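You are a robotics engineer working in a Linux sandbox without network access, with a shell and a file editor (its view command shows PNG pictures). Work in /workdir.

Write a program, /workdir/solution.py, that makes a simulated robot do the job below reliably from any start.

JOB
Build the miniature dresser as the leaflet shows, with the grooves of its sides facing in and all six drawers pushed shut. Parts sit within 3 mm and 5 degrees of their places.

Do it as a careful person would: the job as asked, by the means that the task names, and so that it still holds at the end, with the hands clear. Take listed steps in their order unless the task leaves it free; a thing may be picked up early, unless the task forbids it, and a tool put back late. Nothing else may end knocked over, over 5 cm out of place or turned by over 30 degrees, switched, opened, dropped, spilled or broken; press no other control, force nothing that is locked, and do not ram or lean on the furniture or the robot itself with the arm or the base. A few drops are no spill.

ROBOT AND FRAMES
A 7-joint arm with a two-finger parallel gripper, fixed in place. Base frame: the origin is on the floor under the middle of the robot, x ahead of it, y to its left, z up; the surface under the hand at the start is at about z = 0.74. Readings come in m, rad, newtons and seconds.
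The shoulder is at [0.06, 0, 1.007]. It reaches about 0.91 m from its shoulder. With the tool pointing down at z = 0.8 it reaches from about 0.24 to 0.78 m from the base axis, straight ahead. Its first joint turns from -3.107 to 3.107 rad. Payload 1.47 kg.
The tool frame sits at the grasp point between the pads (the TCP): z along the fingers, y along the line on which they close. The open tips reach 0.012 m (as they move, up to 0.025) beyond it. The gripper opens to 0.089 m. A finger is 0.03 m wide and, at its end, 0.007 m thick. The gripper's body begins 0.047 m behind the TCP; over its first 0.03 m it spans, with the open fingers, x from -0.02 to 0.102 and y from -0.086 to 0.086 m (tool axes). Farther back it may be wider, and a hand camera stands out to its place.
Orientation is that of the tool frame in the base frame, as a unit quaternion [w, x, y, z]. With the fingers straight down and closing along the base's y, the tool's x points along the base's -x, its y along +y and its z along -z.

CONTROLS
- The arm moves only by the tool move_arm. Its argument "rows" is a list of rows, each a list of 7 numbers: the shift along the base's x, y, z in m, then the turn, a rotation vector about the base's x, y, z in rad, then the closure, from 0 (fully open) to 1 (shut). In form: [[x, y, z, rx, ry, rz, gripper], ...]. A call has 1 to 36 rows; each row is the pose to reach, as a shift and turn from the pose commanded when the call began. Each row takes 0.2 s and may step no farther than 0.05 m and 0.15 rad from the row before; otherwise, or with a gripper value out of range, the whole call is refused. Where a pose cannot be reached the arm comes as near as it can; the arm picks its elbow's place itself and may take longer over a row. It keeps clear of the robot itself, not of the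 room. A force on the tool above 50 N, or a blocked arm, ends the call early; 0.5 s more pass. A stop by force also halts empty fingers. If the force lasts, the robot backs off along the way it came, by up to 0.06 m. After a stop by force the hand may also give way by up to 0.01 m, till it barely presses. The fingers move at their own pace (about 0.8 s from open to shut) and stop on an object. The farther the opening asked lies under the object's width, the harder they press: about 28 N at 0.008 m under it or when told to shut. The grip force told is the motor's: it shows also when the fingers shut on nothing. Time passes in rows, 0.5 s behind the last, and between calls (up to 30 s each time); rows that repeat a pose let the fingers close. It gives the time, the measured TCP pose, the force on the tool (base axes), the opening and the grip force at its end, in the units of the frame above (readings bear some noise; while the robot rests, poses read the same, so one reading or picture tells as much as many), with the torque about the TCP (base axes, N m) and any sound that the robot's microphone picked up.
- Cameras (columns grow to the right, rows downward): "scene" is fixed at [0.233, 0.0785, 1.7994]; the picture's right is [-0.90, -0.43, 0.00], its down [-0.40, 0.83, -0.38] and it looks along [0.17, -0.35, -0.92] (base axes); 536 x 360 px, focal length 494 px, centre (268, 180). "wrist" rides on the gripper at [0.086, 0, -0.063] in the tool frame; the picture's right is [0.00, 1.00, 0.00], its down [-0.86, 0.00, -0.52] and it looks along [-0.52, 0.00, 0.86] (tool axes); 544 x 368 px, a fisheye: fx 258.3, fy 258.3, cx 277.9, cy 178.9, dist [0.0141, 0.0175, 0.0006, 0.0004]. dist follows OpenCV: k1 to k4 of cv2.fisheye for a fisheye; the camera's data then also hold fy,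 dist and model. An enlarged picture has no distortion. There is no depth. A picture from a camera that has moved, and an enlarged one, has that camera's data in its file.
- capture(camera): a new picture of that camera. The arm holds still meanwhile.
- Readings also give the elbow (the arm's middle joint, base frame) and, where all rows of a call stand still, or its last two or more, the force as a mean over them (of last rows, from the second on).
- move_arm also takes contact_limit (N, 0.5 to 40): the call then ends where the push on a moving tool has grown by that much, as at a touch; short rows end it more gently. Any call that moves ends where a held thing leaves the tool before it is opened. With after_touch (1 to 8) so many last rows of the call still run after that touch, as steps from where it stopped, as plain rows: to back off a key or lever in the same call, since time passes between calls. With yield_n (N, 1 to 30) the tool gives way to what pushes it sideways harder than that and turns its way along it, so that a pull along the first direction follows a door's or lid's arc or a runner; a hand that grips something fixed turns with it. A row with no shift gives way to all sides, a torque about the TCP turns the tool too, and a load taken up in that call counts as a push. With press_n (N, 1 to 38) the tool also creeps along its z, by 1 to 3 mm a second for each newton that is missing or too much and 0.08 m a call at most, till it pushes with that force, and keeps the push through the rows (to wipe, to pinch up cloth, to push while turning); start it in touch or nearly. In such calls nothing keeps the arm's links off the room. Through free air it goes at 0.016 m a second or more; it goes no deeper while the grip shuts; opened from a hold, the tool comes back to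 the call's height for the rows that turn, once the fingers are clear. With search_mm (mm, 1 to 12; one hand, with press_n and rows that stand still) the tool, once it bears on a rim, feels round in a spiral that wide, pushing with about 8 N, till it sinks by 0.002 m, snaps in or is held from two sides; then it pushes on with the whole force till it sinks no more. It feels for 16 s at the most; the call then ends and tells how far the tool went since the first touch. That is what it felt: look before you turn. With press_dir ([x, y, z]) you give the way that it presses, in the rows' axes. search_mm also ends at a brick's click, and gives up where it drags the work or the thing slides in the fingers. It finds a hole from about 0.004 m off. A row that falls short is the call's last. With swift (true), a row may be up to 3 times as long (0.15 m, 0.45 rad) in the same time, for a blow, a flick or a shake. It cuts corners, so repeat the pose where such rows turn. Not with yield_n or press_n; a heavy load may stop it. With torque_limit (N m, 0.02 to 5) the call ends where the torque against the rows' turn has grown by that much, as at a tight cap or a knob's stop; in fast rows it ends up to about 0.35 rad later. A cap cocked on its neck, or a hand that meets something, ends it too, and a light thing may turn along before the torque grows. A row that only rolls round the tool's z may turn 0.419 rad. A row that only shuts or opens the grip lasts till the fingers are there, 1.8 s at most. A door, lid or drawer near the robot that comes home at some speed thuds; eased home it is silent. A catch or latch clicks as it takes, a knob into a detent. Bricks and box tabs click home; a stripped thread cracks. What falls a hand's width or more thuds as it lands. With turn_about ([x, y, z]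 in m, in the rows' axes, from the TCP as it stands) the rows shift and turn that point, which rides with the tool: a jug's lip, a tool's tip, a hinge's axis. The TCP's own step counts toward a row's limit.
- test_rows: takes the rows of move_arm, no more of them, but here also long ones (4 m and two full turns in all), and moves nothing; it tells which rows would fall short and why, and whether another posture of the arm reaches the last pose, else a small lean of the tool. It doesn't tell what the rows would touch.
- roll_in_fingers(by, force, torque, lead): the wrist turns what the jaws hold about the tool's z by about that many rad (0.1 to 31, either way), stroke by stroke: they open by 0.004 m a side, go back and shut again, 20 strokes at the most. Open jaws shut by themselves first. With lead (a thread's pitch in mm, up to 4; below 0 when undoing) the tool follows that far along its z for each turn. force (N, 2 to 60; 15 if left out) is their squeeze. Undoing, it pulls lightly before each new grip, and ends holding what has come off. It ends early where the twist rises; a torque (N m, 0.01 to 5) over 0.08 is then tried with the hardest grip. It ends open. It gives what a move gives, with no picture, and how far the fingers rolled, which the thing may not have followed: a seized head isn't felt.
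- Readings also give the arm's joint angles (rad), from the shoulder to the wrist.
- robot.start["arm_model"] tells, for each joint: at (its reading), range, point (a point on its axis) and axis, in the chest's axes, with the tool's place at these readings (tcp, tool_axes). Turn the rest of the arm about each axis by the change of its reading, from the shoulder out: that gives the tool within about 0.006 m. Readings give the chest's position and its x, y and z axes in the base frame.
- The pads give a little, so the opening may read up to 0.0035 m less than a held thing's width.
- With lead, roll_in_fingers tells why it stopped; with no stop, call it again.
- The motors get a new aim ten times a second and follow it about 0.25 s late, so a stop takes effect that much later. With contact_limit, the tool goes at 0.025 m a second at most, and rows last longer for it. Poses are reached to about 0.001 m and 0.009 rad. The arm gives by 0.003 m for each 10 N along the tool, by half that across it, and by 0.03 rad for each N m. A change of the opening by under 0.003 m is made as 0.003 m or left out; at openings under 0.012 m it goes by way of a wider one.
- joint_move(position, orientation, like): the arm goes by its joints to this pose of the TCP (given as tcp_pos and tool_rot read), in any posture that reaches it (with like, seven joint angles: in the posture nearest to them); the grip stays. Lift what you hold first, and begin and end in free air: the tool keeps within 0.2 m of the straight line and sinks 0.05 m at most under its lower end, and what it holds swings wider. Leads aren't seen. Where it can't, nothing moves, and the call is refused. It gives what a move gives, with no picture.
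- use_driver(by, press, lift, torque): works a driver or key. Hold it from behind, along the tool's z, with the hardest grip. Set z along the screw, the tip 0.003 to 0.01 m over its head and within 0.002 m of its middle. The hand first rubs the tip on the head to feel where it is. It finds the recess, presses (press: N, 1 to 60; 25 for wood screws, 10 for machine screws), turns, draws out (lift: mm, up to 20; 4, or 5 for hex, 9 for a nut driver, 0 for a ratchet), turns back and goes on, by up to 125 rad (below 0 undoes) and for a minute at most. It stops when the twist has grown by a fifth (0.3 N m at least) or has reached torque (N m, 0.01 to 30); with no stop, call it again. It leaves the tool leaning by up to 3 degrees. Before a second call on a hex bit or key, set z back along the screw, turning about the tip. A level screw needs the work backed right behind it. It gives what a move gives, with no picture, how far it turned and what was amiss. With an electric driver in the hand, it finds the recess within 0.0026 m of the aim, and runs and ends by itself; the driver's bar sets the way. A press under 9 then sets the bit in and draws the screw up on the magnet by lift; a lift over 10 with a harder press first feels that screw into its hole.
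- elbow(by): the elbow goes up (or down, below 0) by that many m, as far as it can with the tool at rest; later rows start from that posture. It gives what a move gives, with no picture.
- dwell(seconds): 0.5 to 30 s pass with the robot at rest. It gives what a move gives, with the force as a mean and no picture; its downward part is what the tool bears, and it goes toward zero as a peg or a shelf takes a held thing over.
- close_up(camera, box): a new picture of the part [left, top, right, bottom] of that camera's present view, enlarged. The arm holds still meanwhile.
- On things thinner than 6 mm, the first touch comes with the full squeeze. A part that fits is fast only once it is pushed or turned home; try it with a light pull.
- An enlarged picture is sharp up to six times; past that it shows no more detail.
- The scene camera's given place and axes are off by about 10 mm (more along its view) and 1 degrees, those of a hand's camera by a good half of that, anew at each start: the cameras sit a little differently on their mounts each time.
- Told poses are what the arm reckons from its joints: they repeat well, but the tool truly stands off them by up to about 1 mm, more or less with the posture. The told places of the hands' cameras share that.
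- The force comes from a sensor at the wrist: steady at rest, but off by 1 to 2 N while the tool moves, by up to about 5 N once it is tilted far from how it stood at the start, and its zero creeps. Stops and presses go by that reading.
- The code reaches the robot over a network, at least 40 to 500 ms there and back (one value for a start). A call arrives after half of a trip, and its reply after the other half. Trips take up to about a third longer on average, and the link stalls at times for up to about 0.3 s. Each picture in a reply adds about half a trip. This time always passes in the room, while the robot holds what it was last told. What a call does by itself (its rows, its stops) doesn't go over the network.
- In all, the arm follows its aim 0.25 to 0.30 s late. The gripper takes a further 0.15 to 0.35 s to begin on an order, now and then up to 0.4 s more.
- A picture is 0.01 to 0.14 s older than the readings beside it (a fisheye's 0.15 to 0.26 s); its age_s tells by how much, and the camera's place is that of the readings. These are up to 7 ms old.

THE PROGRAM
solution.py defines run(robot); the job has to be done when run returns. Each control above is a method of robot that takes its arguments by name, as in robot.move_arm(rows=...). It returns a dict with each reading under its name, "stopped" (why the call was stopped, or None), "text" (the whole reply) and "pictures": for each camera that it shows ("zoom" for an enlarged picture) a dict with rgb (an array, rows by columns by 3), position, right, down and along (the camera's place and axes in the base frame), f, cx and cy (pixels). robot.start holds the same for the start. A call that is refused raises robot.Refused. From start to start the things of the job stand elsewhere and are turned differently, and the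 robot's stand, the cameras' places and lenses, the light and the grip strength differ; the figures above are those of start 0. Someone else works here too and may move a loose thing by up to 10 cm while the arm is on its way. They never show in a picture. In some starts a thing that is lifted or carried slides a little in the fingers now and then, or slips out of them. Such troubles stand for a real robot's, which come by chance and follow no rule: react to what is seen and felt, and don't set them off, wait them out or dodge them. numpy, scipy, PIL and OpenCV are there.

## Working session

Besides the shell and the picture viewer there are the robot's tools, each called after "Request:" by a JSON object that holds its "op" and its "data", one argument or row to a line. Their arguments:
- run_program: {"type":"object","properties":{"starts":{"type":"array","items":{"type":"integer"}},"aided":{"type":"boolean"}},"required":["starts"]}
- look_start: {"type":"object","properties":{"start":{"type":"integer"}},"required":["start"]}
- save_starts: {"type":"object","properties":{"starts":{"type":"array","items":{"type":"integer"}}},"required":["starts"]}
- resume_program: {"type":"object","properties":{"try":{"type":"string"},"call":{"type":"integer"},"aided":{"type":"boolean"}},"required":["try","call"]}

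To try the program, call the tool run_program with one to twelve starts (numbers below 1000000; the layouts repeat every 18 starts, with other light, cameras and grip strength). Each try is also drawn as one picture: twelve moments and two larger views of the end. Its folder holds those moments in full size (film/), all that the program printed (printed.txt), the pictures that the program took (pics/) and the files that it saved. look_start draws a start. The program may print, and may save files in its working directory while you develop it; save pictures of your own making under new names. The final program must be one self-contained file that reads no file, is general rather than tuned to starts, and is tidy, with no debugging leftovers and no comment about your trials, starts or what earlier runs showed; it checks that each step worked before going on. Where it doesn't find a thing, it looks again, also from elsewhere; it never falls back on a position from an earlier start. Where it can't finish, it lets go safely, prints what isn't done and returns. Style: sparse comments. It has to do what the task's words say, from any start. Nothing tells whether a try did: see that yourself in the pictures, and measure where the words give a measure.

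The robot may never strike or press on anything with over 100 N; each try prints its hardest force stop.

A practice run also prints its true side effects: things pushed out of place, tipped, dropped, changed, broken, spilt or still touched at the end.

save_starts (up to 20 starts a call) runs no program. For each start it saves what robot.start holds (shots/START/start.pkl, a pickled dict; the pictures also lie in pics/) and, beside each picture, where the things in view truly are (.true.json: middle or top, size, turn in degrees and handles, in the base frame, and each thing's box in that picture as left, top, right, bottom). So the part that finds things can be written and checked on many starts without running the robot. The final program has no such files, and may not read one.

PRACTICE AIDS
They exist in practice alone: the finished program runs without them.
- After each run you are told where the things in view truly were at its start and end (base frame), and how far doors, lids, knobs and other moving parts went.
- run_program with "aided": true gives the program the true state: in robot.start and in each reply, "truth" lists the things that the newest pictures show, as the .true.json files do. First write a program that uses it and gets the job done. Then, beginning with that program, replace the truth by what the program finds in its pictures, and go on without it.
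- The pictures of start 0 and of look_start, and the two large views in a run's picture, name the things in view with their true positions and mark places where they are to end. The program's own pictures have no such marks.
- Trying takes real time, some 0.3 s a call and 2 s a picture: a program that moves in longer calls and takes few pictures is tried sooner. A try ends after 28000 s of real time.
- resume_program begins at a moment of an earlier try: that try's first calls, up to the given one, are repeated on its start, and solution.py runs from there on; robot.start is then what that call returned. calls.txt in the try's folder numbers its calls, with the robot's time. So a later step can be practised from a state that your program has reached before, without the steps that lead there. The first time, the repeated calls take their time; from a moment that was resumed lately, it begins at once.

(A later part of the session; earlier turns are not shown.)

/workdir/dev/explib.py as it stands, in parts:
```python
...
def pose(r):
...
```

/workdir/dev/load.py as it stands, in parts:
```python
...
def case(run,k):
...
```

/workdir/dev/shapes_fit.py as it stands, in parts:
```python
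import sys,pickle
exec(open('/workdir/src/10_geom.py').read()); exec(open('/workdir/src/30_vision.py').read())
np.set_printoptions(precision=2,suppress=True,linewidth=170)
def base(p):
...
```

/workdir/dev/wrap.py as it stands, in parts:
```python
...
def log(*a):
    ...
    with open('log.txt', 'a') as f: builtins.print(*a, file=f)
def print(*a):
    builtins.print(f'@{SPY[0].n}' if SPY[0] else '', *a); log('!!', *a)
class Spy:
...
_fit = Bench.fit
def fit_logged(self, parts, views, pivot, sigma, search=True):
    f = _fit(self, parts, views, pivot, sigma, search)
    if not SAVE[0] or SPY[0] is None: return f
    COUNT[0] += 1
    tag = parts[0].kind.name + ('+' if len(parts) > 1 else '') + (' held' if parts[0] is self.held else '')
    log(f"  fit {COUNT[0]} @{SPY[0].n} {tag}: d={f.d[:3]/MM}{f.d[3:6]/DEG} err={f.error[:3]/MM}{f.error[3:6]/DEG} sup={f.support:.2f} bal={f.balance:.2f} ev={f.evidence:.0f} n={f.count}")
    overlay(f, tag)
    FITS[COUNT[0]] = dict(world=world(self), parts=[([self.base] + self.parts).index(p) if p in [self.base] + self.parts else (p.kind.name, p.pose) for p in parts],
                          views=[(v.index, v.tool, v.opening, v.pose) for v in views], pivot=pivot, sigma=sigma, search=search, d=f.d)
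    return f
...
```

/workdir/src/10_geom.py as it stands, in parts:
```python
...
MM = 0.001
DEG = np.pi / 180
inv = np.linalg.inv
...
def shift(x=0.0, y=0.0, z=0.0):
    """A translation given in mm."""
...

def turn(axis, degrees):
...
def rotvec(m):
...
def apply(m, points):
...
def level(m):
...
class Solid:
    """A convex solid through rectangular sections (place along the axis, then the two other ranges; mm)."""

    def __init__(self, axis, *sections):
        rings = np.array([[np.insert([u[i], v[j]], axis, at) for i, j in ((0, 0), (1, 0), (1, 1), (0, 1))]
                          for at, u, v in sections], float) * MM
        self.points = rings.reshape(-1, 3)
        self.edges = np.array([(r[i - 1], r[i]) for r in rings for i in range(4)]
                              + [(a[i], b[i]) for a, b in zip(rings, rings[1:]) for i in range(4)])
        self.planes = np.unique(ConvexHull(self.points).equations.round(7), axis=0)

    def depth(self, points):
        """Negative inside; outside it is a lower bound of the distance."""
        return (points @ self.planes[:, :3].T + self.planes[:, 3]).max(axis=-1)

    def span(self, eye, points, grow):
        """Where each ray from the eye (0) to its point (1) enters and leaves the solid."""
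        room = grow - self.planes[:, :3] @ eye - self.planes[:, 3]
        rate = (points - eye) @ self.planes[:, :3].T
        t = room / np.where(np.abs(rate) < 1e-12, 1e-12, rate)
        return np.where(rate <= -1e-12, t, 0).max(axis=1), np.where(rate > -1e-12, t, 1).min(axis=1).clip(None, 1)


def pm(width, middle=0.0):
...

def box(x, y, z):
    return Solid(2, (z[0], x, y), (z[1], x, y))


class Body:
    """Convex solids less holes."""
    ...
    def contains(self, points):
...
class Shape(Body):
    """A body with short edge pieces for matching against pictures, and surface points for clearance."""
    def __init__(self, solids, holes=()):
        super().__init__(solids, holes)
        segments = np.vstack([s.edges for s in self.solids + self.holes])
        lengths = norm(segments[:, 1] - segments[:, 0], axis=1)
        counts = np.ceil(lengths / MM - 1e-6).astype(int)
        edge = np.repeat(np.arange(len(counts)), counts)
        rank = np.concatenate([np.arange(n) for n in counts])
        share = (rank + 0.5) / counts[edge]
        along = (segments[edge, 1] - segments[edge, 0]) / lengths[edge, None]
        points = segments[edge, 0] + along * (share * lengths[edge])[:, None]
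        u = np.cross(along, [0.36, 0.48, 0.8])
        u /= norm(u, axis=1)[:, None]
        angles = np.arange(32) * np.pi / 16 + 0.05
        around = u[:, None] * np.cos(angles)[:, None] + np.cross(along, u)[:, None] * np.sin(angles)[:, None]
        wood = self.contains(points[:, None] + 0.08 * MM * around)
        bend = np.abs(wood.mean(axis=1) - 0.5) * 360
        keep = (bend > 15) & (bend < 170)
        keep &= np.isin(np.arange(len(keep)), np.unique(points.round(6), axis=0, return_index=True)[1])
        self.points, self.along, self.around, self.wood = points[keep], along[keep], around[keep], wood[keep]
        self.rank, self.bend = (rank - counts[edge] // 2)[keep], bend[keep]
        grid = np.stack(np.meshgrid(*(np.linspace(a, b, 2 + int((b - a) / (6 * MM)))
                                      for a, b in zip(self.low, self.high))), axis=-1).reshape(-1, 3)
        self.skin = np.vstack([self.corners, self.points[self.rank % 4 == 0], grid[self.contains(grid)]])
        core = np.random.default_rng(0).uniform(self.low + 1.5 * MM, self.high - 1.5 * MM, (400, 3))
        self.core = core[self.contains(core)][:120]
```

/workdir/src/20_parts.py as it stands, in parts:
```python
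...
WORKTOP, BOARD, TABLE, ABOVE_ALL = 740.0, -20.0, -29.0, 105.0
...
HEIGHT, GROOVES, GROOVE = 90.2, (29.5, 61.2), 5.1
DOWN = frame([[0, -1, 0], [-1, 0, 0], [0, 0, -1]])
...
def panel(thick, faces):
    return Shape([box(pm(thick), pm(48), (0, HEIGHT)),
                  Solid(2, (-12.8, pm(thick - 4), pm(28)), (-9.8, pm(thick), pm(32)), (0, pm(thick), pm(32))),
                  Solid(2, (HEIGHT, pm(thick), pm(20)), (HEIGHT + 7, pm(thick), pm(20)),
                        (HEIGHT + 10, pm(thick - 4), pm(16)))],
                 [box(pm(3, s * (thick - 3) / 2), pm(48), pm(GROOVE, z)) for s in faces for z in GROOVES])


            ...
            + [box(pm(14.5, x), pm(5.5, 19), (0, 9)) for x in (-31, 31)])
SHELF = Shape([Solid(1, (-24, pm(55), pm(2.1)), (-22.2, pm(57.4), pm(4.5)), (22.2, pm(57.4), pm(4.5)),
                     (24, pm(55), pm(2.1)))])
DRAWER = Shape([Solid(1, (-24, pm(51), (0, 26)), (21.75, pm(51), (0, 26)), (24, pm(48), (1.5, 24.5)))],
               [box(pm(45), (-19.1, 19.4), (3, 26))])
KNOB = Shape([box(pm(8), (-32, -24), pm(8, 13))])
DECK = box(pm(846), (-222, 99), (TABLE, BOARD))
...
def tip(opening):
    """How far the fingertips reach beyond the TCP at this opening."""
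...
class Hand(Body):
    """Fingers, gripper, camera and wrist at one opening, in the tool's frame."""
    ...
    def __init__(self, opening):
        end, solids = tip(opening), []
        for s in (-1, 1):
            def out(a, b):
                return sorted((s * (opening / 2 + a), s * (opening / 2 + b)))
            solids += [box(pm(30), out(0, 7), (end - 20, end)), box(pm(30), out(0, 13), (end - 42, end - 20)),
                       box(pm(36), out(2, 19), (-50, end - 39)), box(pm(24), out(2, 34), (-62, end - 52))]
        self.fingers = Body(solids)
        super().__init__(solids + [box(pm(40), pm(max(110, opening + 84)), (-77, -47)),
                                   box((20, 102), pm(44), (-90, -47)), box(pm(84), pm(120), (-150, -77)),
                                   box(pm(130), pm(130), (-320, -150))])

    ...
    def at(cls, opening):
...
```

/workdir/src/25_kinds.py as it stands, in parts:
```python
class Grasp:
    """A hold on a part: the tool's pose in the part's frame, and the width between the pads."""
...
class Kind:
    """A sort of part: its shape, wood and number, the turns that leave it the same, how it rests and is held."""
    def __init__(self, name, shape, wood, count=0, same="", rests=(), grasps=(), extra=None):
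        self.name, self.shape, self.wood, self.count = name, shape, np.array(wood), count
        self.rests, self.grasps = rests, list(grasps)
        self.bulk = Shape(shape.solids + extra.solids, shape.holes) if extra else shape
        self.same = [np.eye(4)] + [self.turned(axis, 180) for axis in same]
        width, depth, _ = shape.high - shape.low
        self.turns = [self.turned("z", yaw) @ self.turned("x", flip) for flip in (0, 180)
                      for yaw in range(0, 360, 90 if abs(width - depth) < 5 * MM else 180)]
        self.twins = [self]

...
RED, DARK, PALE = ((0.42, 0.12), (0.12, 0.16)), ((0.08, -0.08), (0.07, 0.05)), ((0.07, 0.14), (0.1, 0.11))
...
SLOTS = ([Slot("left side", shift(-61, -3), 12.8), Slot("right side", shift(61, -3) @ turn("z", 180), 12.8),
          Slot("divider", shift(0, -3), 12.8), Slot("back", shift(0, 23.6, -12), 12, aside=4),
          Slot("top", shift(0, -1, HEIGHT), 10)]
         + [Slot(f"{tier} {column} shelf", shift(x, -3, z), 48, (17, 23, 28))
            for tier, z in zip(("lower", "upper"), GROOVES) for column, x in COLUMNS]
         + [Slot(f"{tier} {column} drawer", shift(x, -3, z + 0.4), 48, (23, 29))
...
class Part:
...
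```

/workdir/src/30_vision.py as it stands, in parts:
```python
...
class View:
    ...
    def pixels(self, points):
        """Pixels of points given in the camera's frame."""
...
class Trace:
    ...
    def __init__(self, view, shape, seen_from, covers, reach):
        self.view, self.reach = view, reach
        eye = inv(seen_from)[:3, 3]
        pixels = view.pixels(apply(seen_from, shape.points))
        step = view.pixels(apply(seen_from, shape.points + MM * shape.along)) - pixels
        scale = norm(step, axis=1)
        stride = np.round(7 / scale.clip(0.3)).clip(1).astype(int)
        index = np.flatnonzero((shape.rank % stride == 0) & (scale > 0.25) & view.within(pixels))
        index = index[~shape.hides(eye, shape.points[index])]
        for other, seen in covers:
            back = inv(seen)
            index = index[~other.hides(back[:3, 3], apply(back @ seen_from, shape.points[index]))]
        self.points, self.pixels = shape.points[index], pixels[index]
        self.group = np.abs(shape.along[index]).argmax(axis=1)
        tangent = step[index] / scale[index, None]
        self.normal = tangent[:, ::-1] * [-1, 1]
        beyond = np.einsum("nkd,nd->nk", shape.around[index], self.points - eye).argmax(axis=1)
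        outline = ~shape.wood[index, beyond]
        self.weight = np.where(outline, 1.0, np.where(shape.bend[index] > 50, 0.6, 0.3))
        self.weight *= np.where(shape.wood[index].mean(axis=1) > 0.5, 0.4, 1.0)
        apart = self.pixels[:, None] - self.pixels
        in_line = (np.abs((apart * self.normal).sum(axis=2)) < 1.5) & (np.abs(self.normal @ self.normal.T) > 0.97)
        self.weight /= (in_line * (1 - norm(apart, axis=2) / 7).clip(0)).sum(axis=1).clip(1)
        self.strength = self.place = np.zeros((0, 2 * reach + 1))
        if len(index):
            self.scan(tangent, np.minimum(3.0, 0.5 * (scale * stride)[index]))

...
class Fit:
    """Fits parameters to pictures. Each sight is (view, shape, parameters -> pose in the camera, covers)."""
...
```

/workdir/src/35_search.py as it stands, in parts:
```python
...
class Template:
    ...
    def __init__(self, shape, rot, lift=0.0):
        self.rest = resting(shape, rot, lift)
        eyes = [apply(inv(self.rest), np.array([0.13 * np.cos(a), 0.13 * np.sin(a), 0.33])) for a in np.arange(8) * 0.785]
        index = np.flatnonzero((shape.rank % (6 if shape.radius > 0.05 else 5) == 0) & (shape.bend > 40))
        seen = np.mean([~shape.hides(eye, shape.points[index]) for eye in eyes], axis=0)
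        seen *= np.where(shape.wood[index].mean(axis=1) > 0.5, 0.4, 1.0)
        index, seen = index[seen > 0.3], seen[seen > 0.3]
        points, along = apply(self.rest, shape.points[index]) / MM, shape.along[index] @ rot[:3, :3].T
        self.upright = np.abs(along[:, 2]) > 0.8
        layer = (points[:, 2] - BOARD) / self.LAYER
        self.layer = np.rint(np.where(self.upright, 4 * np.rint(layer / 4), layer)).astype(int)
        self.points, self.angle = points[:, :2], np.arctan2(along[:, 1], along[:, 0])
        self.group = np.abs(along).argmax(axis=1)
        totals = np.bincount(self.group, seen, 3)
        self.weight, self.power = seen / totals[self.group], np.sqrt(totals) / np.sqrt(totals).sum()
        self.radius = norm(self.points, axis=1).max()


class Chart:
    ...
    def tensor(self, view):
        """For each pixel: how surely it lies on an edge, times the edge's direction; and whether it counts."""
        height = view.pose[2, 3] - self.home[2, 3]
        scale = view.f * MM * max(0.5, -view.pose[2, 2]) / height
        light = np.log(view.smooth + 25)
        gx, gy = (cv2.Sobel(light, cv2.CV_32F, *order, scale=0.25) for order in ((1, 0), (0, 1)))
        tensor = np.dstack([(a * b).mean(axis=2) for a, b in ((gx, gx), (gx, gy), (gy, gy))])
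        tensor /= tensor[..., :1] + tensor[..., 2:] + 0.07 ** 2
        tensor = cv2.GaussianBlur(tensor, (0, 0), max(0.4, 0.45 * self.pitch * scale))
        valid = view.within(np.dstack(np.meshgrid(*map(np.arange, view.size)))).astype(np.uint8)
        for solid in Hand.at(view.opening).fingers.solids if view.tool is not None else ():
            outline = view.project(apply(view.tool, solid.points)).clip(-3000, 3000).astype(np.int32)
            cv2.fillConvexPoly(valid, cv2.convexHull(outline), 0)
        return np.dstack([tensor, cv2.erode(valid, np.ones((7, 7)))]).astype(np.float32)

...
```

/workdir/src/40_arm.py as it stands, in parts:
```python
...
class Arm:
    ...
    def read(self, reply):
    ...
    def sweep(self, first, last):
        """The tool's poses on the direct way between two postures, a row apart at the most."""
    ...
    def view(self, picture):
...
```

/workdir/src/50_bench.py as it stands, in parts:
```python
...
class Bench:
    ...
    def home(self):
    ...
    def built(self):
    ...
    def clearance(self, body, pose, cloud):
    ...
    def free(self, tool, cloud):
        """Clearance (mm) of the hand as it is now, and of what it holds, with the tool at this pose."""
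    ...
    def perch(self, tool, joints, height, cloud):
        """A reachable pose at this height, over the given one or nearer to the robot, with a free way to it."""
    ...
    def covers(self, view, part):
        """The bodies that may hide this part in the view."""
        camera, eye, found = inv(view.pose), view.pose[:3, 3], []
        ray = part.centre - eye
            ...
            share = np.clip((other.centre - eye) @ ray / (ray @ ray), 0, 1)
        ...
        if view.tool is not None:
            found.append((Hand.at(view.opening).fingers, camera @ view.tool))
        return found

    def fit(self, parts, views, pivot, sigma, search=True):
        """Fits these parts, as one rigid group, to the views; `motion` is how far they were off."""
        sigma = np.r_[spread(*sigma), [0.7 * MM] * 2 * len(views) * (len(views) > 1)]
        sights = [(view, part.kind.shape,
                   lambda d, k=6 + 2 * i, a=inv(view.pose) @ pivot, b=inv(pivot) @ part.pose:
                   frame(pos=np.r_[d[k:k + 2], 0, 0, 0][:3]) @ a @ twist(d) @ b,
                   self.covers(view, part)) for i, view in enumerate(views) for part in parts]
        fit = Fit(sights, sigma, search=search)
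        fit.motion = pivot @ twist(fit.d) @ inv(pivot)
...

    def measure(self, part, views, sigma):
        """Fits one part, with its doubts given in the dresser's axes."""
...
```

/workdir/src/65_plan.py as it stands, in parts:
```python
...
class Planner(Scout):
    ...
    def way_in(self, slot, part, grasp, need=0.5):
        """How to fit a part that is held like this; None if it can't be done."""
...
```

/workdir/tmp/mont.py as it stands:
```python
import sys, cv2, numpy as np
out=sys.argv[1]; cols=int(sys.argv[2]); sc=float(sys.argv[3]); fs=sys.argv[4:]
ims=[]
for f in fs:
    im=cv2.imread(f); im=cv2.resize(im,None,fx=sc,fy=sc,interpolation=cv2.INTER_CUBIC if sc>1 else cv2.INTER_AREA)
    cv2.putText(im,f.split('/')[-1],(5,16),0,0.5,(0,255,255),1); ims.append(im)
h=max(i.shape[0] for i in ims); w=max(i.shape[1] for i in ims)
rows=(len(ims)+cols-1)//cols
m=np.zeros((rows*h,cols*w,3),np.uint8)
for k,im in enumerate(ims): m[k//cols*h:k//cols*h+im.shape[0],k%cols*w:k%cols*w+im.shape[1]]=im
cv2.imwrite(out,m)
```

```bash
cd /workdir; R=runs/014_start51; awk '/== upper right shelf/{f=1} /== bottom left drawer/{f=0} f' $R/log.txt | sed -e 's/err=\[[^]]*\]\[[^]]*\]//' -e 's/ q=\[[^]]*\]//' | cut -c1-120 | tail -24;  python3 tmp/mont.py tmp/m.png 3 0.9 $R/fit_087_0.jpg $R/fit_089_0.jpg $R/fit_090_0.jpg; grep 'base+\|==' runs/014_start40/log.txt | sed -e 's/err=\[[^]]*\]\[[^]]*\]//' -e 's/bal=.*//' | awk '/== top/{f=1} /== upper right shelf/{f=0} f'
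```

```text
  [348] move_arm rows=6 lim=None t=609.9 p=[644.8 113.7 802.1] F=[ 0.3 -0.3 -0.5] w=57.6 
  fit 84 @350 shelf held: d=[-0.36  0.53  0.32][-0.58 -0.29  0.07]  sup=0.76 bal=0.58 ev=51 n=292
  [351] move_arm rows=25 lim=None t=617.4 p=[489.  340.8 928.7] F=[ 0.2  0.2 -0.6] w=57.6 
  [352] move_arm rows=5 lim=None t=619.2 p=[428.9 384.  928.4] F=[ 0.3  0.2 -0.6] w=57.6 
  [353] move_arm rows=3 lim=None t=620.6 p=[429.2 383.9 846.4] F=[ 0.1  0.5 -0.7] w=57.6 
  fit 85 @355 shelf held: d=[ 0.48 -0.45 -0.12][0.17 0.   0.27]  sup=0.75 bal=0.59 ev=41 n=241
  fit 86 @355 base+: d=[-0.35  1.4   0.08][ 0.03 -0.03 -0.18]  sup=0.69 bal=0.68 ev=101 n=547
  [356] move_arm rows=5 lim=6.0 t=624.0 p=[439.  395.1 846.2] F=[ 0.3  0.3 -0.4] w=57.6 
  fit 87 @358 shelf held: d=[ 0.11 -0.17  0.14][-0.02  0.01 -0.03]  sup=0.78 bal=0.61 ev=45 n=241
  fit 88 @358 base+: d=[-0.16  1.38  0.03][ 0.01 -0.04 -0.22]  sup=0.61 bal=0.60 ev=79 n=576
  [359] move_arm rows=1 lim=6.0 t=626.5 p=[438.9 395.  846.3] F=[ 0.3  0.5 -0.4] w=57.6 
  [360] move_arm rows=20 lim=7.0 t=631.2 p=[462.6 419.  846.2] F=[-0.3 -0.4  0. ] w=57.6 
  fit 89 @362 shelf held: d=[ 0.4  -0.05  0.08][-0.04  0.75  0.08]  sup=0.64 bal=0.53 ev=33 n=249
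  pushed in: out 17.26 stop 17
  [363] move_arm rows=1 lim=None t=633.9 p=[462.5 419.  846.2] F=[ 0.3  0.2 -0.4] w=65.6 
  [364] move_arm rows=4 lim=None t=635.4 p=[443.9 400.1 846.8] F=[ 0.5  0.3 -0.3] w=65.6 
  [365] move_arm rows=1 lim=None t=636.9 p=[443.1 400.  846.5] F=[ 0.4  0.4 -0.3] w=22.4 
  [366] move_arm rows=3 lim=None t=638.1 p=[448.6 402.9 847.8] F=[ 0.5  0.4 -0.7] w=22.4 
  [367] move_arm rows=12 lim=9.0 t=641.1 p=[463.5 418.8 847.6] F=[ 0.1  0.4 -0.5] w=22.4 
  [368] move_arm rows=5 lim=None t=642.8 p=[443.6 398.3 877.3] F=[ 0.1  0.5 -0.6] w=22.4 
  [369] move_arm rows=1 lim=None t=644.2 p=[443.4 398.7 877.4] F=[ 0.3  0.3 -0.4] w=71.6 
  fit 90 @371 base+: d=[-0.11 -1.42 -0.06][ 0.08 -0.08  0.05]  sup=0.22 bal=0.17 ev=-123 n=1107
  fit 91 @371 shelf: d=[-0.31  0.49 -0.06][ 0.07 -0.2   0.16]  sup=0.86 bal=0.59 ev=55 n=237
  EXAMINED upper right shelf [-0.31  0.49 -0.06] 0.3
== top mark 223 t=389
  fit 67 @239 base+: d=[-1.95 -0.53 -0.14][ 0.    0.01 -0.02]  sup=0.63 
  fit 69 @242 base+: d=[-1.8  -0.36 -0.36][ 0.   -0.04 -0.01]  sup=0.75 
  fit 71 @250 base+: d=[-1.79 -0.3  -0.41][-0.02 -0.09 -0.04]  sup=0.72 
== lower left shelf mark 250 t=432
  fit 76 @266 base+: d=[-2.11 -0.26 -0.  ][-0.02  0.01 -0.15]  sup=0.76 
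  fit 78 @269 base+: d=[-1.98 -0.25 -0.02][ 0.01  0.03 -0.15]  sup=0.69 
  fit 80 @282 base+: d=[-2.03 -0.57 -0.21][ 0.01 -0.02 -0.16]  sup=0.68 
== lower right shelf mark 282 t=486
  fit 85 @298 base+: d=[-1.88 -0.06  0.1 ][-0.02  0.02 -0.14]  sup=0.78 
  fit 87 @301 base+: d=[-2.16 -0.08 -0.05][-0.    0.02 -0.16]  sup=0.72 
  fit 89 @314 base+: d=[-2.35  1.39 -0.13][-0.04 -0.02  0.05]  sup=0.70 
  fit 91 @321 base+: d=[-2.21  1.66  0.12][-0.05 -0.03  0.01]  sup=0.70 
== upper left shelf mark 321 t=553
  fit 96 @337 base+: d=[-2.07  1.9  -0.26][ 0.03 -0.02  0.07]  sup=0.71 
  fit 98 @340 base+: d=[-2.28  1.85 -0.38][ 0.05 -0.01  0.05]  sup=0.68 
  fit 100 @353 base+: d=[-2.18  2.27 -0.14][-0.12  0.05 -0.28]  sup=0.67 
```

View /workdir/tmp/m.png

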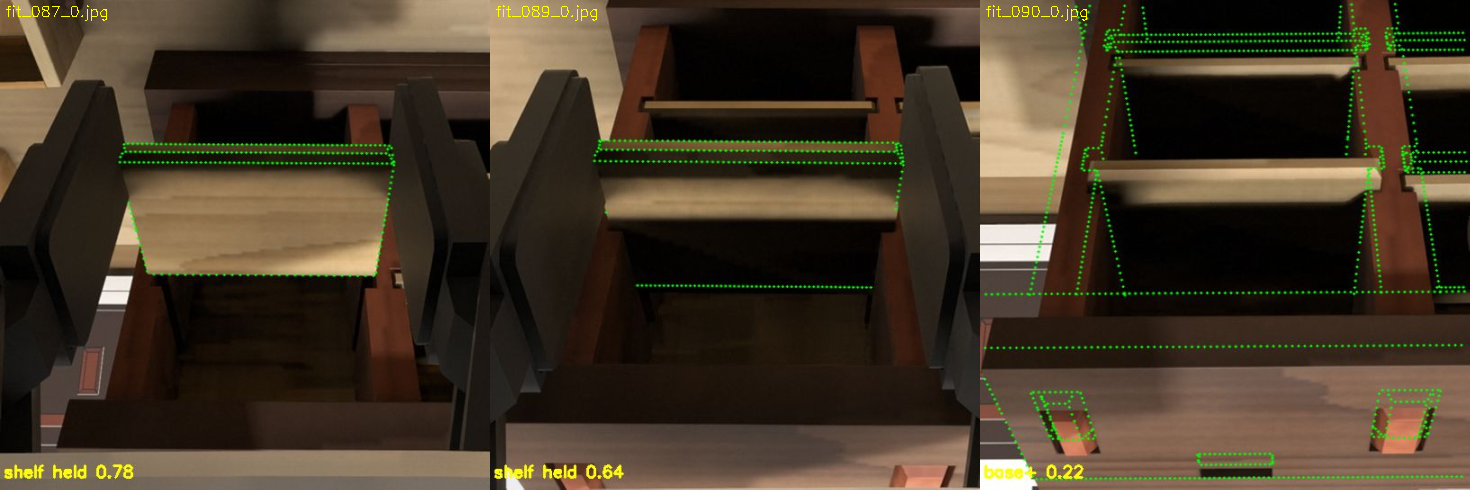

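```bash
cd /workdir; cat > tmp/k3.py <<'E'
from dev.load import *
b,parts,vs,F=case('014_start44',37)
arm=b.arm; arm.pose=arm.aim; arm.opening=4; arm.joints=np.array([1.17,0.97,0.06,0.9,0.13,1.13,1.94]); b.floor=TABLE
slot=SLOTS[3]; way=b.way_in(slot,b.held,Grasp(inv(b.hold),4),-1); print(way)
goal=b.home@slot.approach@inv(b.hold); cloud=b.cloud(); t=time.time()
for i in range(100): b.free(goal,cloud)
print('free ms',(time.time()-t)*10,len(cloud), b.free(goal,cloud), b.free(arm.aim,cloud))
for height in (120,160,200,230,260,300,340,380):
    f,s=b.perch(arm.aim,arm.joints,height,cloud),b.perch(goal,way.joints,height,cloud)
    print(height,f and f[1],s and s[1])
    if f and s:
        w=[f[0],*arm.sweep(f[1],s[1]),s[0]]; print(np.round([b.free(p,cloud) for p in w]))
b,parts,vs,F=case('014_start49',181)
for slot in SLOTS[5:15:2]:
    cloud=np.vstack([apply(p.pose,p.kind.bulk.skin) for p in b.built[:6]])
    for lean in (10,15,20):
        height=11 if slot.kind.name=='drawer' else -4
        T=b.home@slot.at(-0.5)@shift(0,-24,height)@DOWN@turn('y',-lean)@shift(15,0,-tip(22))
        print(slot.name,lean,round(b.clearance(Hand.at(22),T,cloud),1),end='; ')
    print()
E
python3 tmp/k3.py
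```

```text
 Way(joints=array([ 1.06,  0.84, -0.03,  1.05, -0.18,  1.31, -1.26]), cost=np.float64(0.4864190991300302), stop=0)
 free ms 1.4620637893676758 11626 4.599999999999828 25.288084466162083
 120 [1.17 0.96 0.06 0.87 0.13 1.16 1.94] [ 1.06  0.84 -0.03  1.04 -0.18  1.32 -1.26]
 [30. 30. 30. 24. 19. 16. 16. 15. 13. 11.  6.  5.  6.  6.  6.  0. -2. -2. -2. -2. -2. -2. -2.  0.  5.]
 160 [1.18 0.97 0.05 0.74 0.13 1.28 1.96] [ 1.06  0.83 -0.03  0.94 -0.18  1.43 -1.28]
 [30. 30. 30. 30. 30. 30. 30. 30. 30. 30. 30. 30. 30. 30. 30. 10. -2. -2. -2. -2. -2. -2. -2.  2.  5.]
 200 [1.17 0.77 0.05 0.97 0.14 1.25 1.95] [ 1.06  0.86 -0.03  0.78 -0.17  1.56 -1.3 ]
 [30. 30. 30. 30. 30. 30. 30. 30. 30. 30. 30. 30. 30. 30. 29. 10. -2. -2. -0. -1. -2.  0.  5.  6.  9.]
 230 [1.17 0.73 0.05 0.95 0.14 1.31 1.96] [ 1.08  0.9  -0.07  0.62 -0.14  1.67 -1.33]
 [30. 30. 30. 30. 30. 30. 30. 30. 30. 30. 30. 30. 30. 30. 30. 17. 12. 13. 18. 14. 17. 21. 24. 25. 30.]
 260 [1.16 0.7  0.05 0.92 0.14 1.38 1.97] None
 300 [1.16 0.68 0.05 0.83 0.14 1.48 1.98] None
 340 [1.16 0.71 0.05 0.67 0.14 1.61 2.  ] None
 380 [1.14 0.24 0.04 1.27 0.16 1.49 1.96] NoneTraceback (most recent call last):
  File "/workdir/tmp/k3.py", line 19, in <module>
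    print(slot.name,lean,round(b.clearance(Hand.at(22),T,cloud),1),end='; ')
    ~~~~~^^^^^^^^^^^^^^^^^^^^^^^^^^^^^^^^^^^^^^^^^^^^^^^^^^^^^^^^^^^^^^^^^^^
TypeError: print() got an unexpected keyword argument 'end'
```

```bash
cd /workdir; cp -r src tmp/src_014; python3 - <<'E'
import re
def sub(f,a,b,n=1):
    s=open(f).read(); assert a in s,(f,a); open(f,'w').write(s.replace(a,b) if n==0 else s.replace(a,b,n))
g='src/10_geom.py'
sub(g,'''    """A convex solid through rectangular sections (place along the axis, then the two other ranges; mm)."""

    def __init__(self, axis, *sections):
        rings = np.array([[np.insert([u[i], v[j]], axis, at) for i, j in ((0, 0), (1, 0), (1, 1), (0, 1))]
                          for at, u, v in sections], float) * MM
        self.points = rings.reshape(-1, 3)
        self.edges = np.array([(r[i - 1], r[i]) for r in rings for i in range(4)]
                              + [(a[i], b[i]) for a, b in zip(rings, rings[1:]) for i in range(4)])
''','''    """A convex solid through a row of polygons (mm)."""

    def __init__(self, rings):
        rings = np.array(rings, float) * MM
        self.points = rings.reshape(-1, 3)
        self.edges = np.array([(r[i - 1], r[i]) for r in rings for i in range(len(r))]
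                              + [pair for a, b in zip(rings, rings[1:]) for pair in zip(a, b)])
''')
sub(g,'''def box(x, y, z):
    return Solid(2, (z[0], x, y), (z[1], x, y))
''','''def loft(axis, *sections):
    """A solid through rectangles, each given by its place along the axis and its two other ranges."""
    return Solid([[np.insert(np.array([u[i], v[j]], float), axis, at) for i, j in ((0, 0), (1, 0), (1, 1), (0, 1))]
                  for at, u, v in sections])


def box(x, y, z):
    return loft(2, (z[0], x, y), (z[1], x, y))


def lathe(height, *sections):
    """A round solid along y, from pairs of place and radius."""
    angles = np.arange(12) * np.pi / 6
    return Solid([np.c_[r * np.cos(angles), y + 0 * angles, height + r * np.sin(angles)] for y, r in sections])
''')
sub(g,'''        self.rank, self.bend = (rank - counts[edge] // 2)[keep], bend[keep]
''','''        self.rank, self.bend, self.length = (rank - counts[edge] // 2)[keep], bend[keep], lengths[edge][keep] / MM
        self.group, self.stress = np.abs(self.along).argmax(axis=1), np.ones(3)
''')
sub(g,'''        self.core = core[self.contains(core)][:120]
''','''        self.core = core[self.contains(core)][:120]

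    def stressed(self, *stress):
        """The same shape, with its edges along x, y and z counting by these factors."""
        other = copy.copy(self)
        other.stress = np.array(stress)
        return other
''')
p='src/20_parts.py'
s=open(p).read(); s=re.sub(r'Solid\((\d),',r'loft(\1,',s); s=s.replace('(HEIGHT + 7, pm(thick), pm(20)),\n                        (HEIGHT','(HEIGHT + 7, pm(thick), pm(20)),\n                       (HEIGHT').replace('pm(4)),\n                    (102','pm(4)),\n                   (102').replace('pm(4.5)),\n                     (24','pm(4.5)),\n                    (24'); open(p,'w').write(s)
sub(p,'KNOB = Shape([box(pm(8), (-32, -24), pm(8, 13))])','KNOB = [lathe(13, (-32, 3.3), (-29.6, 4.45), (-27, 2)), lathe(13, (-27, 2), (-24, 2))]')
sub(p,'''        self.fingers = Body(solids)
''','''        self.shown = Body(solids + [box((-20, 48), pm(70), (-60, -47))])
''')
sub('src/25_kinds.py','Shape(shape.solids + extra.solids, shape.holes)','Shape(shape.solids + extra, shape.holes)')
sub('src/35_search.py','.fingers.solids','.shown.solids')
sub('src/35_search.py','self.group = np.abs(along).argmax(axis=1)','self.group = np.abs(along).argmax(axis=1)')
sub('src/50_bench.py','.fingers,','.shown,')
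v='src/30_vision.py'
sub(v,'self.group = np.abs(shape.along[index]).argmax(axis=1)','self.group = shape.group[index]')
sub(v,'''        self.weight = np.where(outline, 1.0, np.where(shape.bend[index] > 50, 0.6, 0.3))
        self.weight *= np.where(shape.wood[index].mean(axis=1) > 0.5, 0.4, 1.0)
''','''        self.weight = np.where(outline, 1.0, np.interp(shape.bend[index], (25, 35, 50, 55), (0.02, 0.3, 0.3, 0.6)))
        self.weight *= np.where(shape.wood[index].mean(axis=1) > 0.5, 0.4, 1.0)
        self.weight *= shape.stress[self.group] * np.minimum(1, (shape.length * scale)[index] / 5)
''')
sub('src/50_bench.py','''    def fit(self, parts, views, pivot, sigma, search=True):''','''    def fit(self, parts, views, pivot, sigma, stress=(1, 1, 1)):''')
sub('src/50_bench.py','''(view, part.kind.shape,
''','''(view, part.kind.bulk.stressed(*stress),
''')
sub('src/50_bench.py','fit = Fit(sights, sigma, search=search)','fit = Fit(sights, sigma)')
sub('dev/wrap.py','''def fit_logged(self, parts, views, pivot, sigma, search=True):
    f = _fit(self, parts, views, pivot, sigma, search)''','''def fit_logged(self, parts, views, pivot, sigma, stress=(1, 1, 1)):
    f = _fit(self, parts, views, pivot, sigma, stress)''')
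sub('dev/wrap.py','search=search, d=f.d','stress=stress, d=f.d')
sub('dev/wrap.py','''def print(*a):
    builtins.print(f'@{SPY[0].n}' if SPY[0] else '', *a); log('!!', *a)''','''def print(*a, **k):
    builtins.print(f'@{SPY[0].n}' if SPY[0] else '', *a, **k); log('!!', *a)''')
E
./mk.sh dev/wrap.py; python3 tmp/k3.py | tail -5
cat > tmp/k4.py <<'E'
from dev.load import *
cases=[]
for run in sorted(glob.glob('runs/014_*')):
    ks=[]; last=None
    for l in open(run+'/log.txt'):
        if l.startswith('  take'): ks=[]; ok=True
        if 'lim=7' in l: ok=False
        if 'back held' in l and ok and l.split()[2]!=last:
            last=l.split()[2]; ks.append(int(l.split()[1])); cases.append((run[5:],ks[0],ks[-1]))
data=[]
for run,k0,k in cases:
    b,parts,vs,F=case(run,k0); h=inv(vs[0].tool)@parts[0].pose
    b,parts,vs,F=case(run,k); data.append((run,k0,k,b,parts[0],vs[0],h))
C=np.array([[s*65,0,z] for s in (-1,1) for z in (0,102)])*MM
for stress,sig in (((1,1,1),(2,0.4,2,0.6,3,1)),((0.15,1,0.15),(1.5,0.4,2,0.6,1.5,1)),((0.3,3,0.3),(1.5,0.4,2,0.6,1.5,1)),((0.3,3,0.3),(1,0.4,2,0.6,1,1)),((0.1,3,0.1),(1,0.4,2,0.6,1,1))):
    print(stress,sig)
    for slide in (0,3):
        E=[];S=[]
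        for run,k0,k,b,p,v,h in data:
            p.pose=v.tool@shift(z=-slide)@h
            f=b.fit([p],[v],v.tool@shift(z=12),sig,stress); h2=inv(v.tool)@f.motion@p.pose
            T=apply(h,C); i=np.argmax(T[:,0]+T[:,2]); e=(apply(h2,C[i])-T[i])/MM
            E.append([e[0],e[2],rotvec(h2@inv(h))[1]/DEG]); S.append(f.support)
        E=np.array(E); print('  slide',slide,'x',np.round(E[:,0],1),'\n     rms',np.sqrt((E**2).mean(0)),'max',np.abs(E).max(0),'sup',min(S),np.mean(S))
print([(r[-2:],k) for r,_,k,*_ in data])
E
python3 tmp/k4.py
```

```text
1643 solution.py
 lower left shelf 10 -0.3;  lower left shelf 15 -0.3;  lower left shelf 20 -0.2; 
 upper left shelf 10 0.8;  upper left shelf 15 3.3;  upper left shelf 20 5.1; 
 bottom left drawer 10 2.1;  bottom left drawer 15 2.5;  bottom left drawer 20 2.3; 
 middle left drawer 10 1.8;  middle left drawer 15 4.7;  middle left drawer 20 5.0; 
 upper left drawer 10 -0.7;  upper left drawer 15 0.7;  upper left drawer 20 2.0; 
 (1, 1, 1) (2, 0.4, 2, 0.6, 3, 1)
   slide 0 x [ 1.1 -0.1 -0.6  0.4 -0.  -0.1 -1.4  0.4  0.5  1.9 -0.1  0.2  2.2  1.9  0.5  2.7  3.4  0.2  1.9  0.3  0.2  2.1] 
     rms [1.4  0.71 0.71] max [3.37 1.19 1.47] sup 0.40319206869596663 0.6158918381922152
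   slide 3 x [0.  0.9 0.3 0.6 0.4 2.2 1.2 1.5 1.1 0.5 0.3 0.6 2.6 0.4 1.2 1.1 2.8 0.6 0.6 0.6 0.6 0.9] 
     rms [1.19 2.78 0.55] max [2.82 5.5  1.03] sup 0.5070344788090787 0.624220271471363
 (0.15, 1, 0.15) (1.5, 0.4, 2, 0.6, 1.5, 1)
   slide 0 x [ 0.3 -0.1  1.3 -0.  -0.  -0.1  0.4  0.2  0.   1.5 -0.4  0.2  1.7 -0.4  0.3  0.5 -0.2  0.2  0.1 -0.1  0.2  0.4] 
     rms [0.6  0.66 0.42] max [1.73 1.24 1.09] sup 0.2455509769687049 0.5563609341908743
   slide 3 x [0.1 0.8 0.3 0.2 0.3 1.5 1.  0.8 0.7 0.4 0.3 0.6 0.2 0.5 0.7 1.  0.8 0.5 0.5 0.5 0.6 0.8] 
     rms [0.67 2.38 0.22] max [1.52 3.12 0.56] sup 0.3125628357220303 0.5488274647624064
 (0.3, 3, 0.3) (1.5, 0.4, 2, 0.6, 1.5, 1)
   slide 0 x [ 0.7 -0.1 -0.1  0.  -0.4 -0.   0.5 -0.2  0.   1.8 -0.5  0.2  2.3 -0.1  0.4  0.6 -0.3  0.2  0.2 -0.2  0.2  0.4] 
     rms [0.69 0.83 0.49] max [2.27 1.55 1.41] sup 0.3329526130421014 0.60424977256904
   slide 3 x [1.2 0.9 0.3 0.4 0.4 2.2 1.6 1.2 0.8 0.4 0.4 0.6 2.7 0.3 0.8 1.  0.1 0.6 0.6 0.6 0.6 0.8] 
     rms [1.03 2.27 0.44] max [2.65 3.14 1.04] sup 0.3917398707511199 0.6161631841958211
 (0.3, 3, 0.3) (1, 0.4, 2, 0.6, 1, 1)
   slide 0 x [ 0.5  0.5 -0.5 -0.4  0.   1.5  0.5 -0.3  0.1  1.6 -0.4  0.2  2.  -0.5  0.4  2.3 -0.4  0.2  1.6 -0.2  0.2  0.4] 
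     rms [0.94 1.05 0.55] max [2.27 2.12 1.21] sup 0.35128976116787936 0.6087060741709398
   slide 3 x [ 0.5  0.8  0.3 -0.2  0.3  0.2 -0.3  0.4  0.7  1.8  0.3  0.5  0.5  0.1  0.6  0.8  0.8  0.4  0.4  0.4  0.5  0.7] 
     rms [0.63 1.87 0.23] max [1.82 2.91 0.6 ] sup 0.36691239222193384 0.6084601120509909
 (0.1, 3, 0.1) (1, 0.4, 2, 0.6, 1, 1)
   slide 0 x [ 0.5  0.5  0.   0.3  0.1  0.   0.5 -0.3  0.1 -0.   0.   0.2  0.3 -0.6  0.4  0.6 -0.4  0.2  0.1 -0.3  0.2  0.4] 
     rms [0.32 1.08 0.31] max [0.56 1.81 0.53] sup 0.31746016483373785 0.61352474670529
   slide 3 x [ 0.2  0.8  0.3  0.2  0.3  0.2 -0.3  0.4  0.3  0.2  0.3  0.5  0.5  0.1  0.6  0.8  0.7  0.4  0.4  0.4  0.5  0.7] 
     rms [0.47 1.92 0.15] max [0.81 2.9  0.46] sup 0.3406887994472424 0.6180329128593539
 [('36', 36), ('36', 38), ('36', 41), ('40', 49), ('40', 50), ('40', 52), ('44', 36), ('44', 39), ('44', 41), ('44', 44), ('46', 44), ('46', 45), ('46', 47), ('49', 37), ('49', 39), ('49', 42), ('49', 77), ('49', 79), ('49', 82), ('51', 36), ('51', 38), ('51', 40)]
```

```bash
cd /workdir; cat > tmp/k5.py <<'E'
from dev.load import *
# sequential tracking of the dresser and drawer/shelf examination on logged pictures
def locate(b,view,parts,pivot):
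    fit=b.fit(parts,[view],pivot,(1,1,0.5,0.1,0.1,0.4)); s0=fit.support; motion=fit.motion
    if fit.support<0.62:
        wide=b.fit(parts,[view],pivot,(6,6,0.5,0.1,0.1,3))
        if wide.support>fit.support+0.05: fit=wide
    return fit,s0
for run in sys.argv[1:]:
    lines=open(f'runs/{run}/log.txt').read().split('\n'); M=np.eye(4); out=[]
    for i,l in enumerate(lines):
        if l.startswith('!!') and ("sit in" in l): break
        if 'base+' not in l: continue
        k=int(l.split()[1]); b,parts,vs,F=case(run,k)
        if len(parts)<6: continue
        for p in b.built: p.pose=M@p.pose
        fit,s0=locate(b,vs[0],parts,M@F['pivot'])
        ex=''
        if fit.support>0.45:
            site=fit.motion@b.base.pose; new=level(site); new[2,3]=b.base.pose[2,3]; M=new@inv(b.base.pose)@M
            if i+2<len(lines) and 'EXAMINED' in lines[i+2]:
                p=[q for q in b.built if q not in parts][0]
                for q in parts: q.pose=fit.motion@q.pose
                p.pose=site@p.slot.seat
                if p.slot.slides:
                    f=b.measure(p,vs,(0.5,4,0.4,0.4,0.4,0.6)); ex=f' | {p.slot.name} {(inv(site)@f.pose-p.slot.seat)[:3,3]/MM} sup {f.support:.2f} was {lines[i+2].split("[")[1].split()[1]}'
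        h=F['world']['home']; d=inv(h)@M@h
        if ex or fit.support<0.55 or s0!=fit.support: print(run[-2:],k,f'{s0:.2f} {fit.support:.2f}',d[:2,3]/MM,f'{rotvec(d)[2]/DEG:.1f}',ex)
E
(python3 tmp/k5.py 014_start51 014_start36 > tmp/o1.txt &  python3 tmp/k5.py 014_start40 014_start49 > tmp/o2.txt; wait); cat tmp/o1.txt tmp/o2.txt
```

```text
 51 61 0.67 0.67 [0.12 0.21] -0.2  | lower left shelf [ 0.16 -0.18 -0.03] sup 0.92 was -0.13
 51 70 0.71 0.71 [-0.04 -0.44] -0.2  | lower right shelf [ 0.3   0.04 -0.01] sup 0.92 was 0.06
 51 79 0.61 0.61 [0.21 1.88] -0.3  | upper left shelf [ 0.23 -2.37  0.07] sup 0.83 was -1.93
 51 81 0.63 0.63 [0.35 2.09] -0.3  | upper left shelf [ 0.14 -0.45 -0.05] sup 0.85 was -0.43
 51 90 0.70 0.70 [-0.01  6.39] -0.1  | upper right shelf [-0.16 -5.72 -0.22] sup 0.86 was 0.49
 51 95 0.00 0.66 [0.98 9.23] -1.8 
 51 99 0.51 0.51 [0.13 6.82] -0.2  | bottom left drawer [ 0.04 -6.32 -0.55] sup 0.65 was 0.55
 51 108 0.54 0.54 [-0.24  5.64] 0.2  | bottom right drawer [ 0.63 -5.17 -1.01] sup 0.63 was 0.82
 51 119 0.34 0.34 [-0.12  7.71] 0.3 
 51 130 0.12 0.54 [-1.41 17.67] 3.1  | middle right drawer [-0.36  3.95  0.07] sup 0.08 was 0.86
 51 138 0.49 0.49 [-1.59 19.24] 3.4 
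 51 140 0.41 0.41 [-1.59 19.24] 3.4 
 36 63 0.64 0.64 [0.33 0.81] -0.0  | lower left shelf [ 0.15 -1.15  0.15] sup 0.85 was -0.81
 36 72 0.62 0.62 [-0.03  0.84] -0.0  | lower right shelf [-0.18 -1.    0.07] sup 0.86 was -1.
 36 81 0.50 0.50 [0.26 1.4 ] -0.2  | upper left shelf [ 0.15 -0.91  0.25] sup 0.77 was -0.76
 36 90 0.51 0.51 [0.23 1.4 ] 0.2  | upper right shelf [-0.27 -1.    0.29] sup 0.78 was -1.07
 36 101 0.43 0.43 [0.2 0.4] 0.5 
 36 103 0.56 0.56 [0.25 3.02] 0.2  | bottom left drawer [-0.16 -2.02  0.36] sup 0.70 was -4.
 36 105 0.53 0.53 [-0.04  3.07] -0.0  | bottom left drawer [-0.28 -1.09  0.47] sup 0.68 was -1.02
 36 112 0.52 0.52 [0.17 2.53] -0.2 
 36 114 0.52 0.52 [0.25 3.21] -0.3  | bottom right drawer [ 0.22 -0.39  0.43] sup 0.70 was -0.45
 36 123 0.47 0.47 [0.08 3.88] -0.7  | middle left drawer [ 0.06 -0.19 -0.1 ] sup 0.67 was -0.44
 36 135 0.55 0.55 [-0.31  4.78] -0.6 
 36 137 0.50 0.50 [0.42 7.1 ] 0.1  | middle right drawer [-0.07 -3.   -0.25] sup 0.62 was 3.7
 40 80 0.71 0.71 [-1.95 -0.7 ] -0.2  | lower left shelf [ 0.22 -0.27 -0.02] sup 0.91 was -0.38
 40 89 0.74 0.74 [-2.36  1.35] 0.0  | lower right shelf [-0.19 -2.42 -0.04] sup 0.92 was -2.61
 40 91 0.69 0.69 [-2.21  1.67] -0.0  | lower right shelf [-0.26 -0.49  0.  ] sup 0.92 was -0.5
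 40 100 0.69 0.69 [-2.1   1.97] -0.4  | upper left shelf [-0.31 -1.31  0.07] sup 0.80 was -1.12
 40 109 0.65 0.65 [-2.55  2.14] -0.4  | upper right shelf [-0.05 -0.14  0.05] sup 0.83 was -0.1
 40 118 0.59 0.59 [-2.47  3.16] -0.3  | bottom left drawer [-0.28 -0.42  0.32] sup 0.72 was 0.17
 40 127 0.65 0.65 [-2.35  2.9 ] -0.5  | bottom right drawer [-0.24  0.48  0.13] sup 0.70 was -1.06
 40 136 0.55 0.55 [-2.37  3.14] -0.7  | middle left drawer [-0.05 -2.88  0.89] sup 0.80 was -1.6
 40 138 0.53 0.53 [-2.03  3.03] -0.8  | middle left drawer [-0.06  2.55 -0.6 ] sup 0.67 was 0.51
 40 147 0.50 0.50 [-1.79  4.67] 0.1  | middle right drawer [ 0.03 -3.22 -0.38] sup 0.56 was 2.21
 40 156 0.54 0.54 [-1.64  5.01] 0.5  | upper left drawer [-0.17  0.14 -0.21] sup 0.78 was -0.97
 40 167 0.55 0.55 [-1.94  4.32] 0.7  | upper right drawer [-0.21  0.49 -0.26] sup 0.73 was 3.89
 49 105 0.70 0.70 [ 0.19 -1.84] 0.1  | lower left shelf [-0.25  0.03  0.  ] sup 0.89 was 0.03
 49 114 0.69 0.69 [ 0.22 -1.96] -0.0  | lower right shelf [0.13 0.79 0.04] sup 0.91 was 0.68
 49 123 0.58 0.58 [ 0.5  -0.24] 0.1  | upper left shelf [-0.11 -0.47  0.11] sup 0.81 was -0.55
 49 132 0.69 0.69 [0.26 0.58] 0.8  | upper right shelf [ 0.37 -2.08  0.2 ] sup 0.80 was -2.36
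 49 134 0.68 0.68 [0.44 0.65] 0.9  | upper right shelf [ 0.13 -0.34  0.09] sup 0.82 was -0.33
 49 141 0.54 0.54 [0.22 1.  ] 1.0 
 49 143 0.55 0.55 [0.39 1.06] 1.0  | bottom left drawer [-0.02  1.71 -0.23] sup 0.73 was 1.54
 49 148 0.50 0.50 [0.07 1.22] 1.0 
 49 150 0.48 0.48 [0.06 1.  ] 1.3 
 49 152 0.55 0.55 [-0.21  0.31] 0.8  | bottom right drawer [-0.3  -0.37  0.39] sup 0.68 was 0.74
 49 161 0.61 0.61 [0.42 1.35] 0.7  | middle left drawer [-0.16  2.21 -0.39] sup 0.58 was 0.66
 49 170 0.48 0.48 [-0.16  0.71] 0.4  | middle right drawer [ 0.4  -0.74 -0.19] sup 0.57 was -0.37
 49 180 0.59 0.59 [0.06 1.59] 0.8  | upper left drawer [-0.46 -0.2   0.22] sup 0.67 was -3.6
 49 182 0.56 0.56 [0.  1.5] 0.8  | upper left drawer [-0.48  0.18  0.29] sup 0.64 was -3.44
 49 184 0.55 0.55 [0.06 1.49] 0.8  | upper left drawer [-0.07 -3.52 -0.41] sup 0.51 was -3.34
```

```bash
cd /workdir; cat >> dev/load.py <<'E'
def draw(fits, view, colours=((0,255,0),(0,0,255),(255,200,0)), gamma=0.7):
    im=(255*(np.ascontiguousarray(view.rgb[...,::-1])/255)**gamma).astype(np.uint8)
    for fit,c in zip(fits,colours):
        for (v,shape,seen,covers),t in zip(fit.sights,getattr(fit,'traces',[])):
            if v is view:
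                for p,w in zip(v.pixels(apply(seen(fit.d),t.points)),t.weight):
                    if w>0.05: cv2.circle(im,tuple(np.int32(p*16)),12,c,-1,cv2.LINE_AA,4)
    cv2.putText(im,' '.join(f'{f.support:.2f}' for f in fits),(4,530),0,0.6,(0,255,255),2)
    return im
def sheet(ims,cols,out='tmp/m.png',scale=1.0):
    ims=list(ims)+[0*ims[0]]*(-len(ims)%cols)
    m=np.vstack([np.hstack(ims[i:i+cols]) for i in range(0,len(ims),cols)]); cv2.imwrite(out,cv2.resize(m,None,fx=scale,fy=scale,interpolation=cv2.INTER_AREA))
E
cat > tmp/k6.py <<'E'
from dev.load import *
ims=[]
for run,k,off in (('014_start40',136,(-2.3,3.1,-0.5)),('014_start40',138,(-2.3,3.1,-0.5)),('014_start40',147,(-1.8,4.6,0)),('014_start49',184,(0,1.5,0.8)),('014_start49',161,(0.4,1.3,0.7)),('014_start36',137,(0.4,7,0))):
    b,parts,vs,F=case(run,k); M=b.home@shift(*off[:2])@turn('z',off[2])@inv(b.home)
    p=[q for q in b.built if q not in parts][0]
    for q in b.built: q.pose=M@q.pose
    car=[q for q in parts if not(q.slot and q.slot.slides)]
    fit=b.fit(car,vs,M@F['pivot'],(1.5,1.5,0.5,0.1,0.1,0.6))
    for q in b.built: q.pose=fit.motion@q.pose
    p.pose=b.home@p.slot.seat
    f=b.measure(p,vs,(0.5,4,0.4,0.4,0.4,0.6))
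    k0=Part(Kind('knob',Shape(KNOB),PALE),p.pose); g=b.fit([k0],vs,p.pose,(0.4,4,0.2,0.01,0.01,0.01))
    print(run,k,fit.d[:3]/MM,fit.d[3:6]/DEG,f'{fit.support:.2f}','drawer',f.d[:3]/MM,f'{f.support:.2f}','knob',g.d[:3]/MM,f'{g.support:.2f}')
    ims.append(draw([fit,f,g],vs[0]))
sheet(ims,3,scale=0.95)
E
python3 tmp/k6.py
```

```text
 014_start40 136 [-0.04  0.56 -0.44] [ 0.03  0.03 -0.1 ] 0.76 drawer [-0.18  0.76 -0.24] 0.77 knob [-0.02 -0.3   0.01] 0.53
 014_start40 138 [ 0.24  0.52 -0.46] [ 0.03  0.02 -0.09] 0.74 drawer [ 0.3  -0.51  0.24] 0.67 knob [0.03 0.55 0.01] 0.76
 014_start40 147 [ 0.15  0.26 -0.14] [0.03 0.06 0.52] 0.72 drawer [-0.09 -1.07 -0.28] 0.55 knob [-0.4  -2.46 -0.  ] 0.48
 014_start49 184 [-0.08 -0.19 -0.08] [ 0.05 -0.1  -0.03] 0.71 drawer [-0.07 -3.38 -0.42] 0.51 knob [0.03 1.12 0.01] 0.73
 014_start49 161 [-0.11 -0.15  0.12] [ 0.05 -0.15 -0.15] 0.72 drawer [-0.3   1.81 -0.25] 0.56 knob [-0.07  1.25  0.01] 0.78
 014_start36 137 [ 0.03 -0.1   0.33] [ 0.04 -0.07  0.65] 0.65 drawer [ 0.01 -2.94 -0.22] 0.61 knob [-0.29 -3.95 -0.  ] 0.47
```

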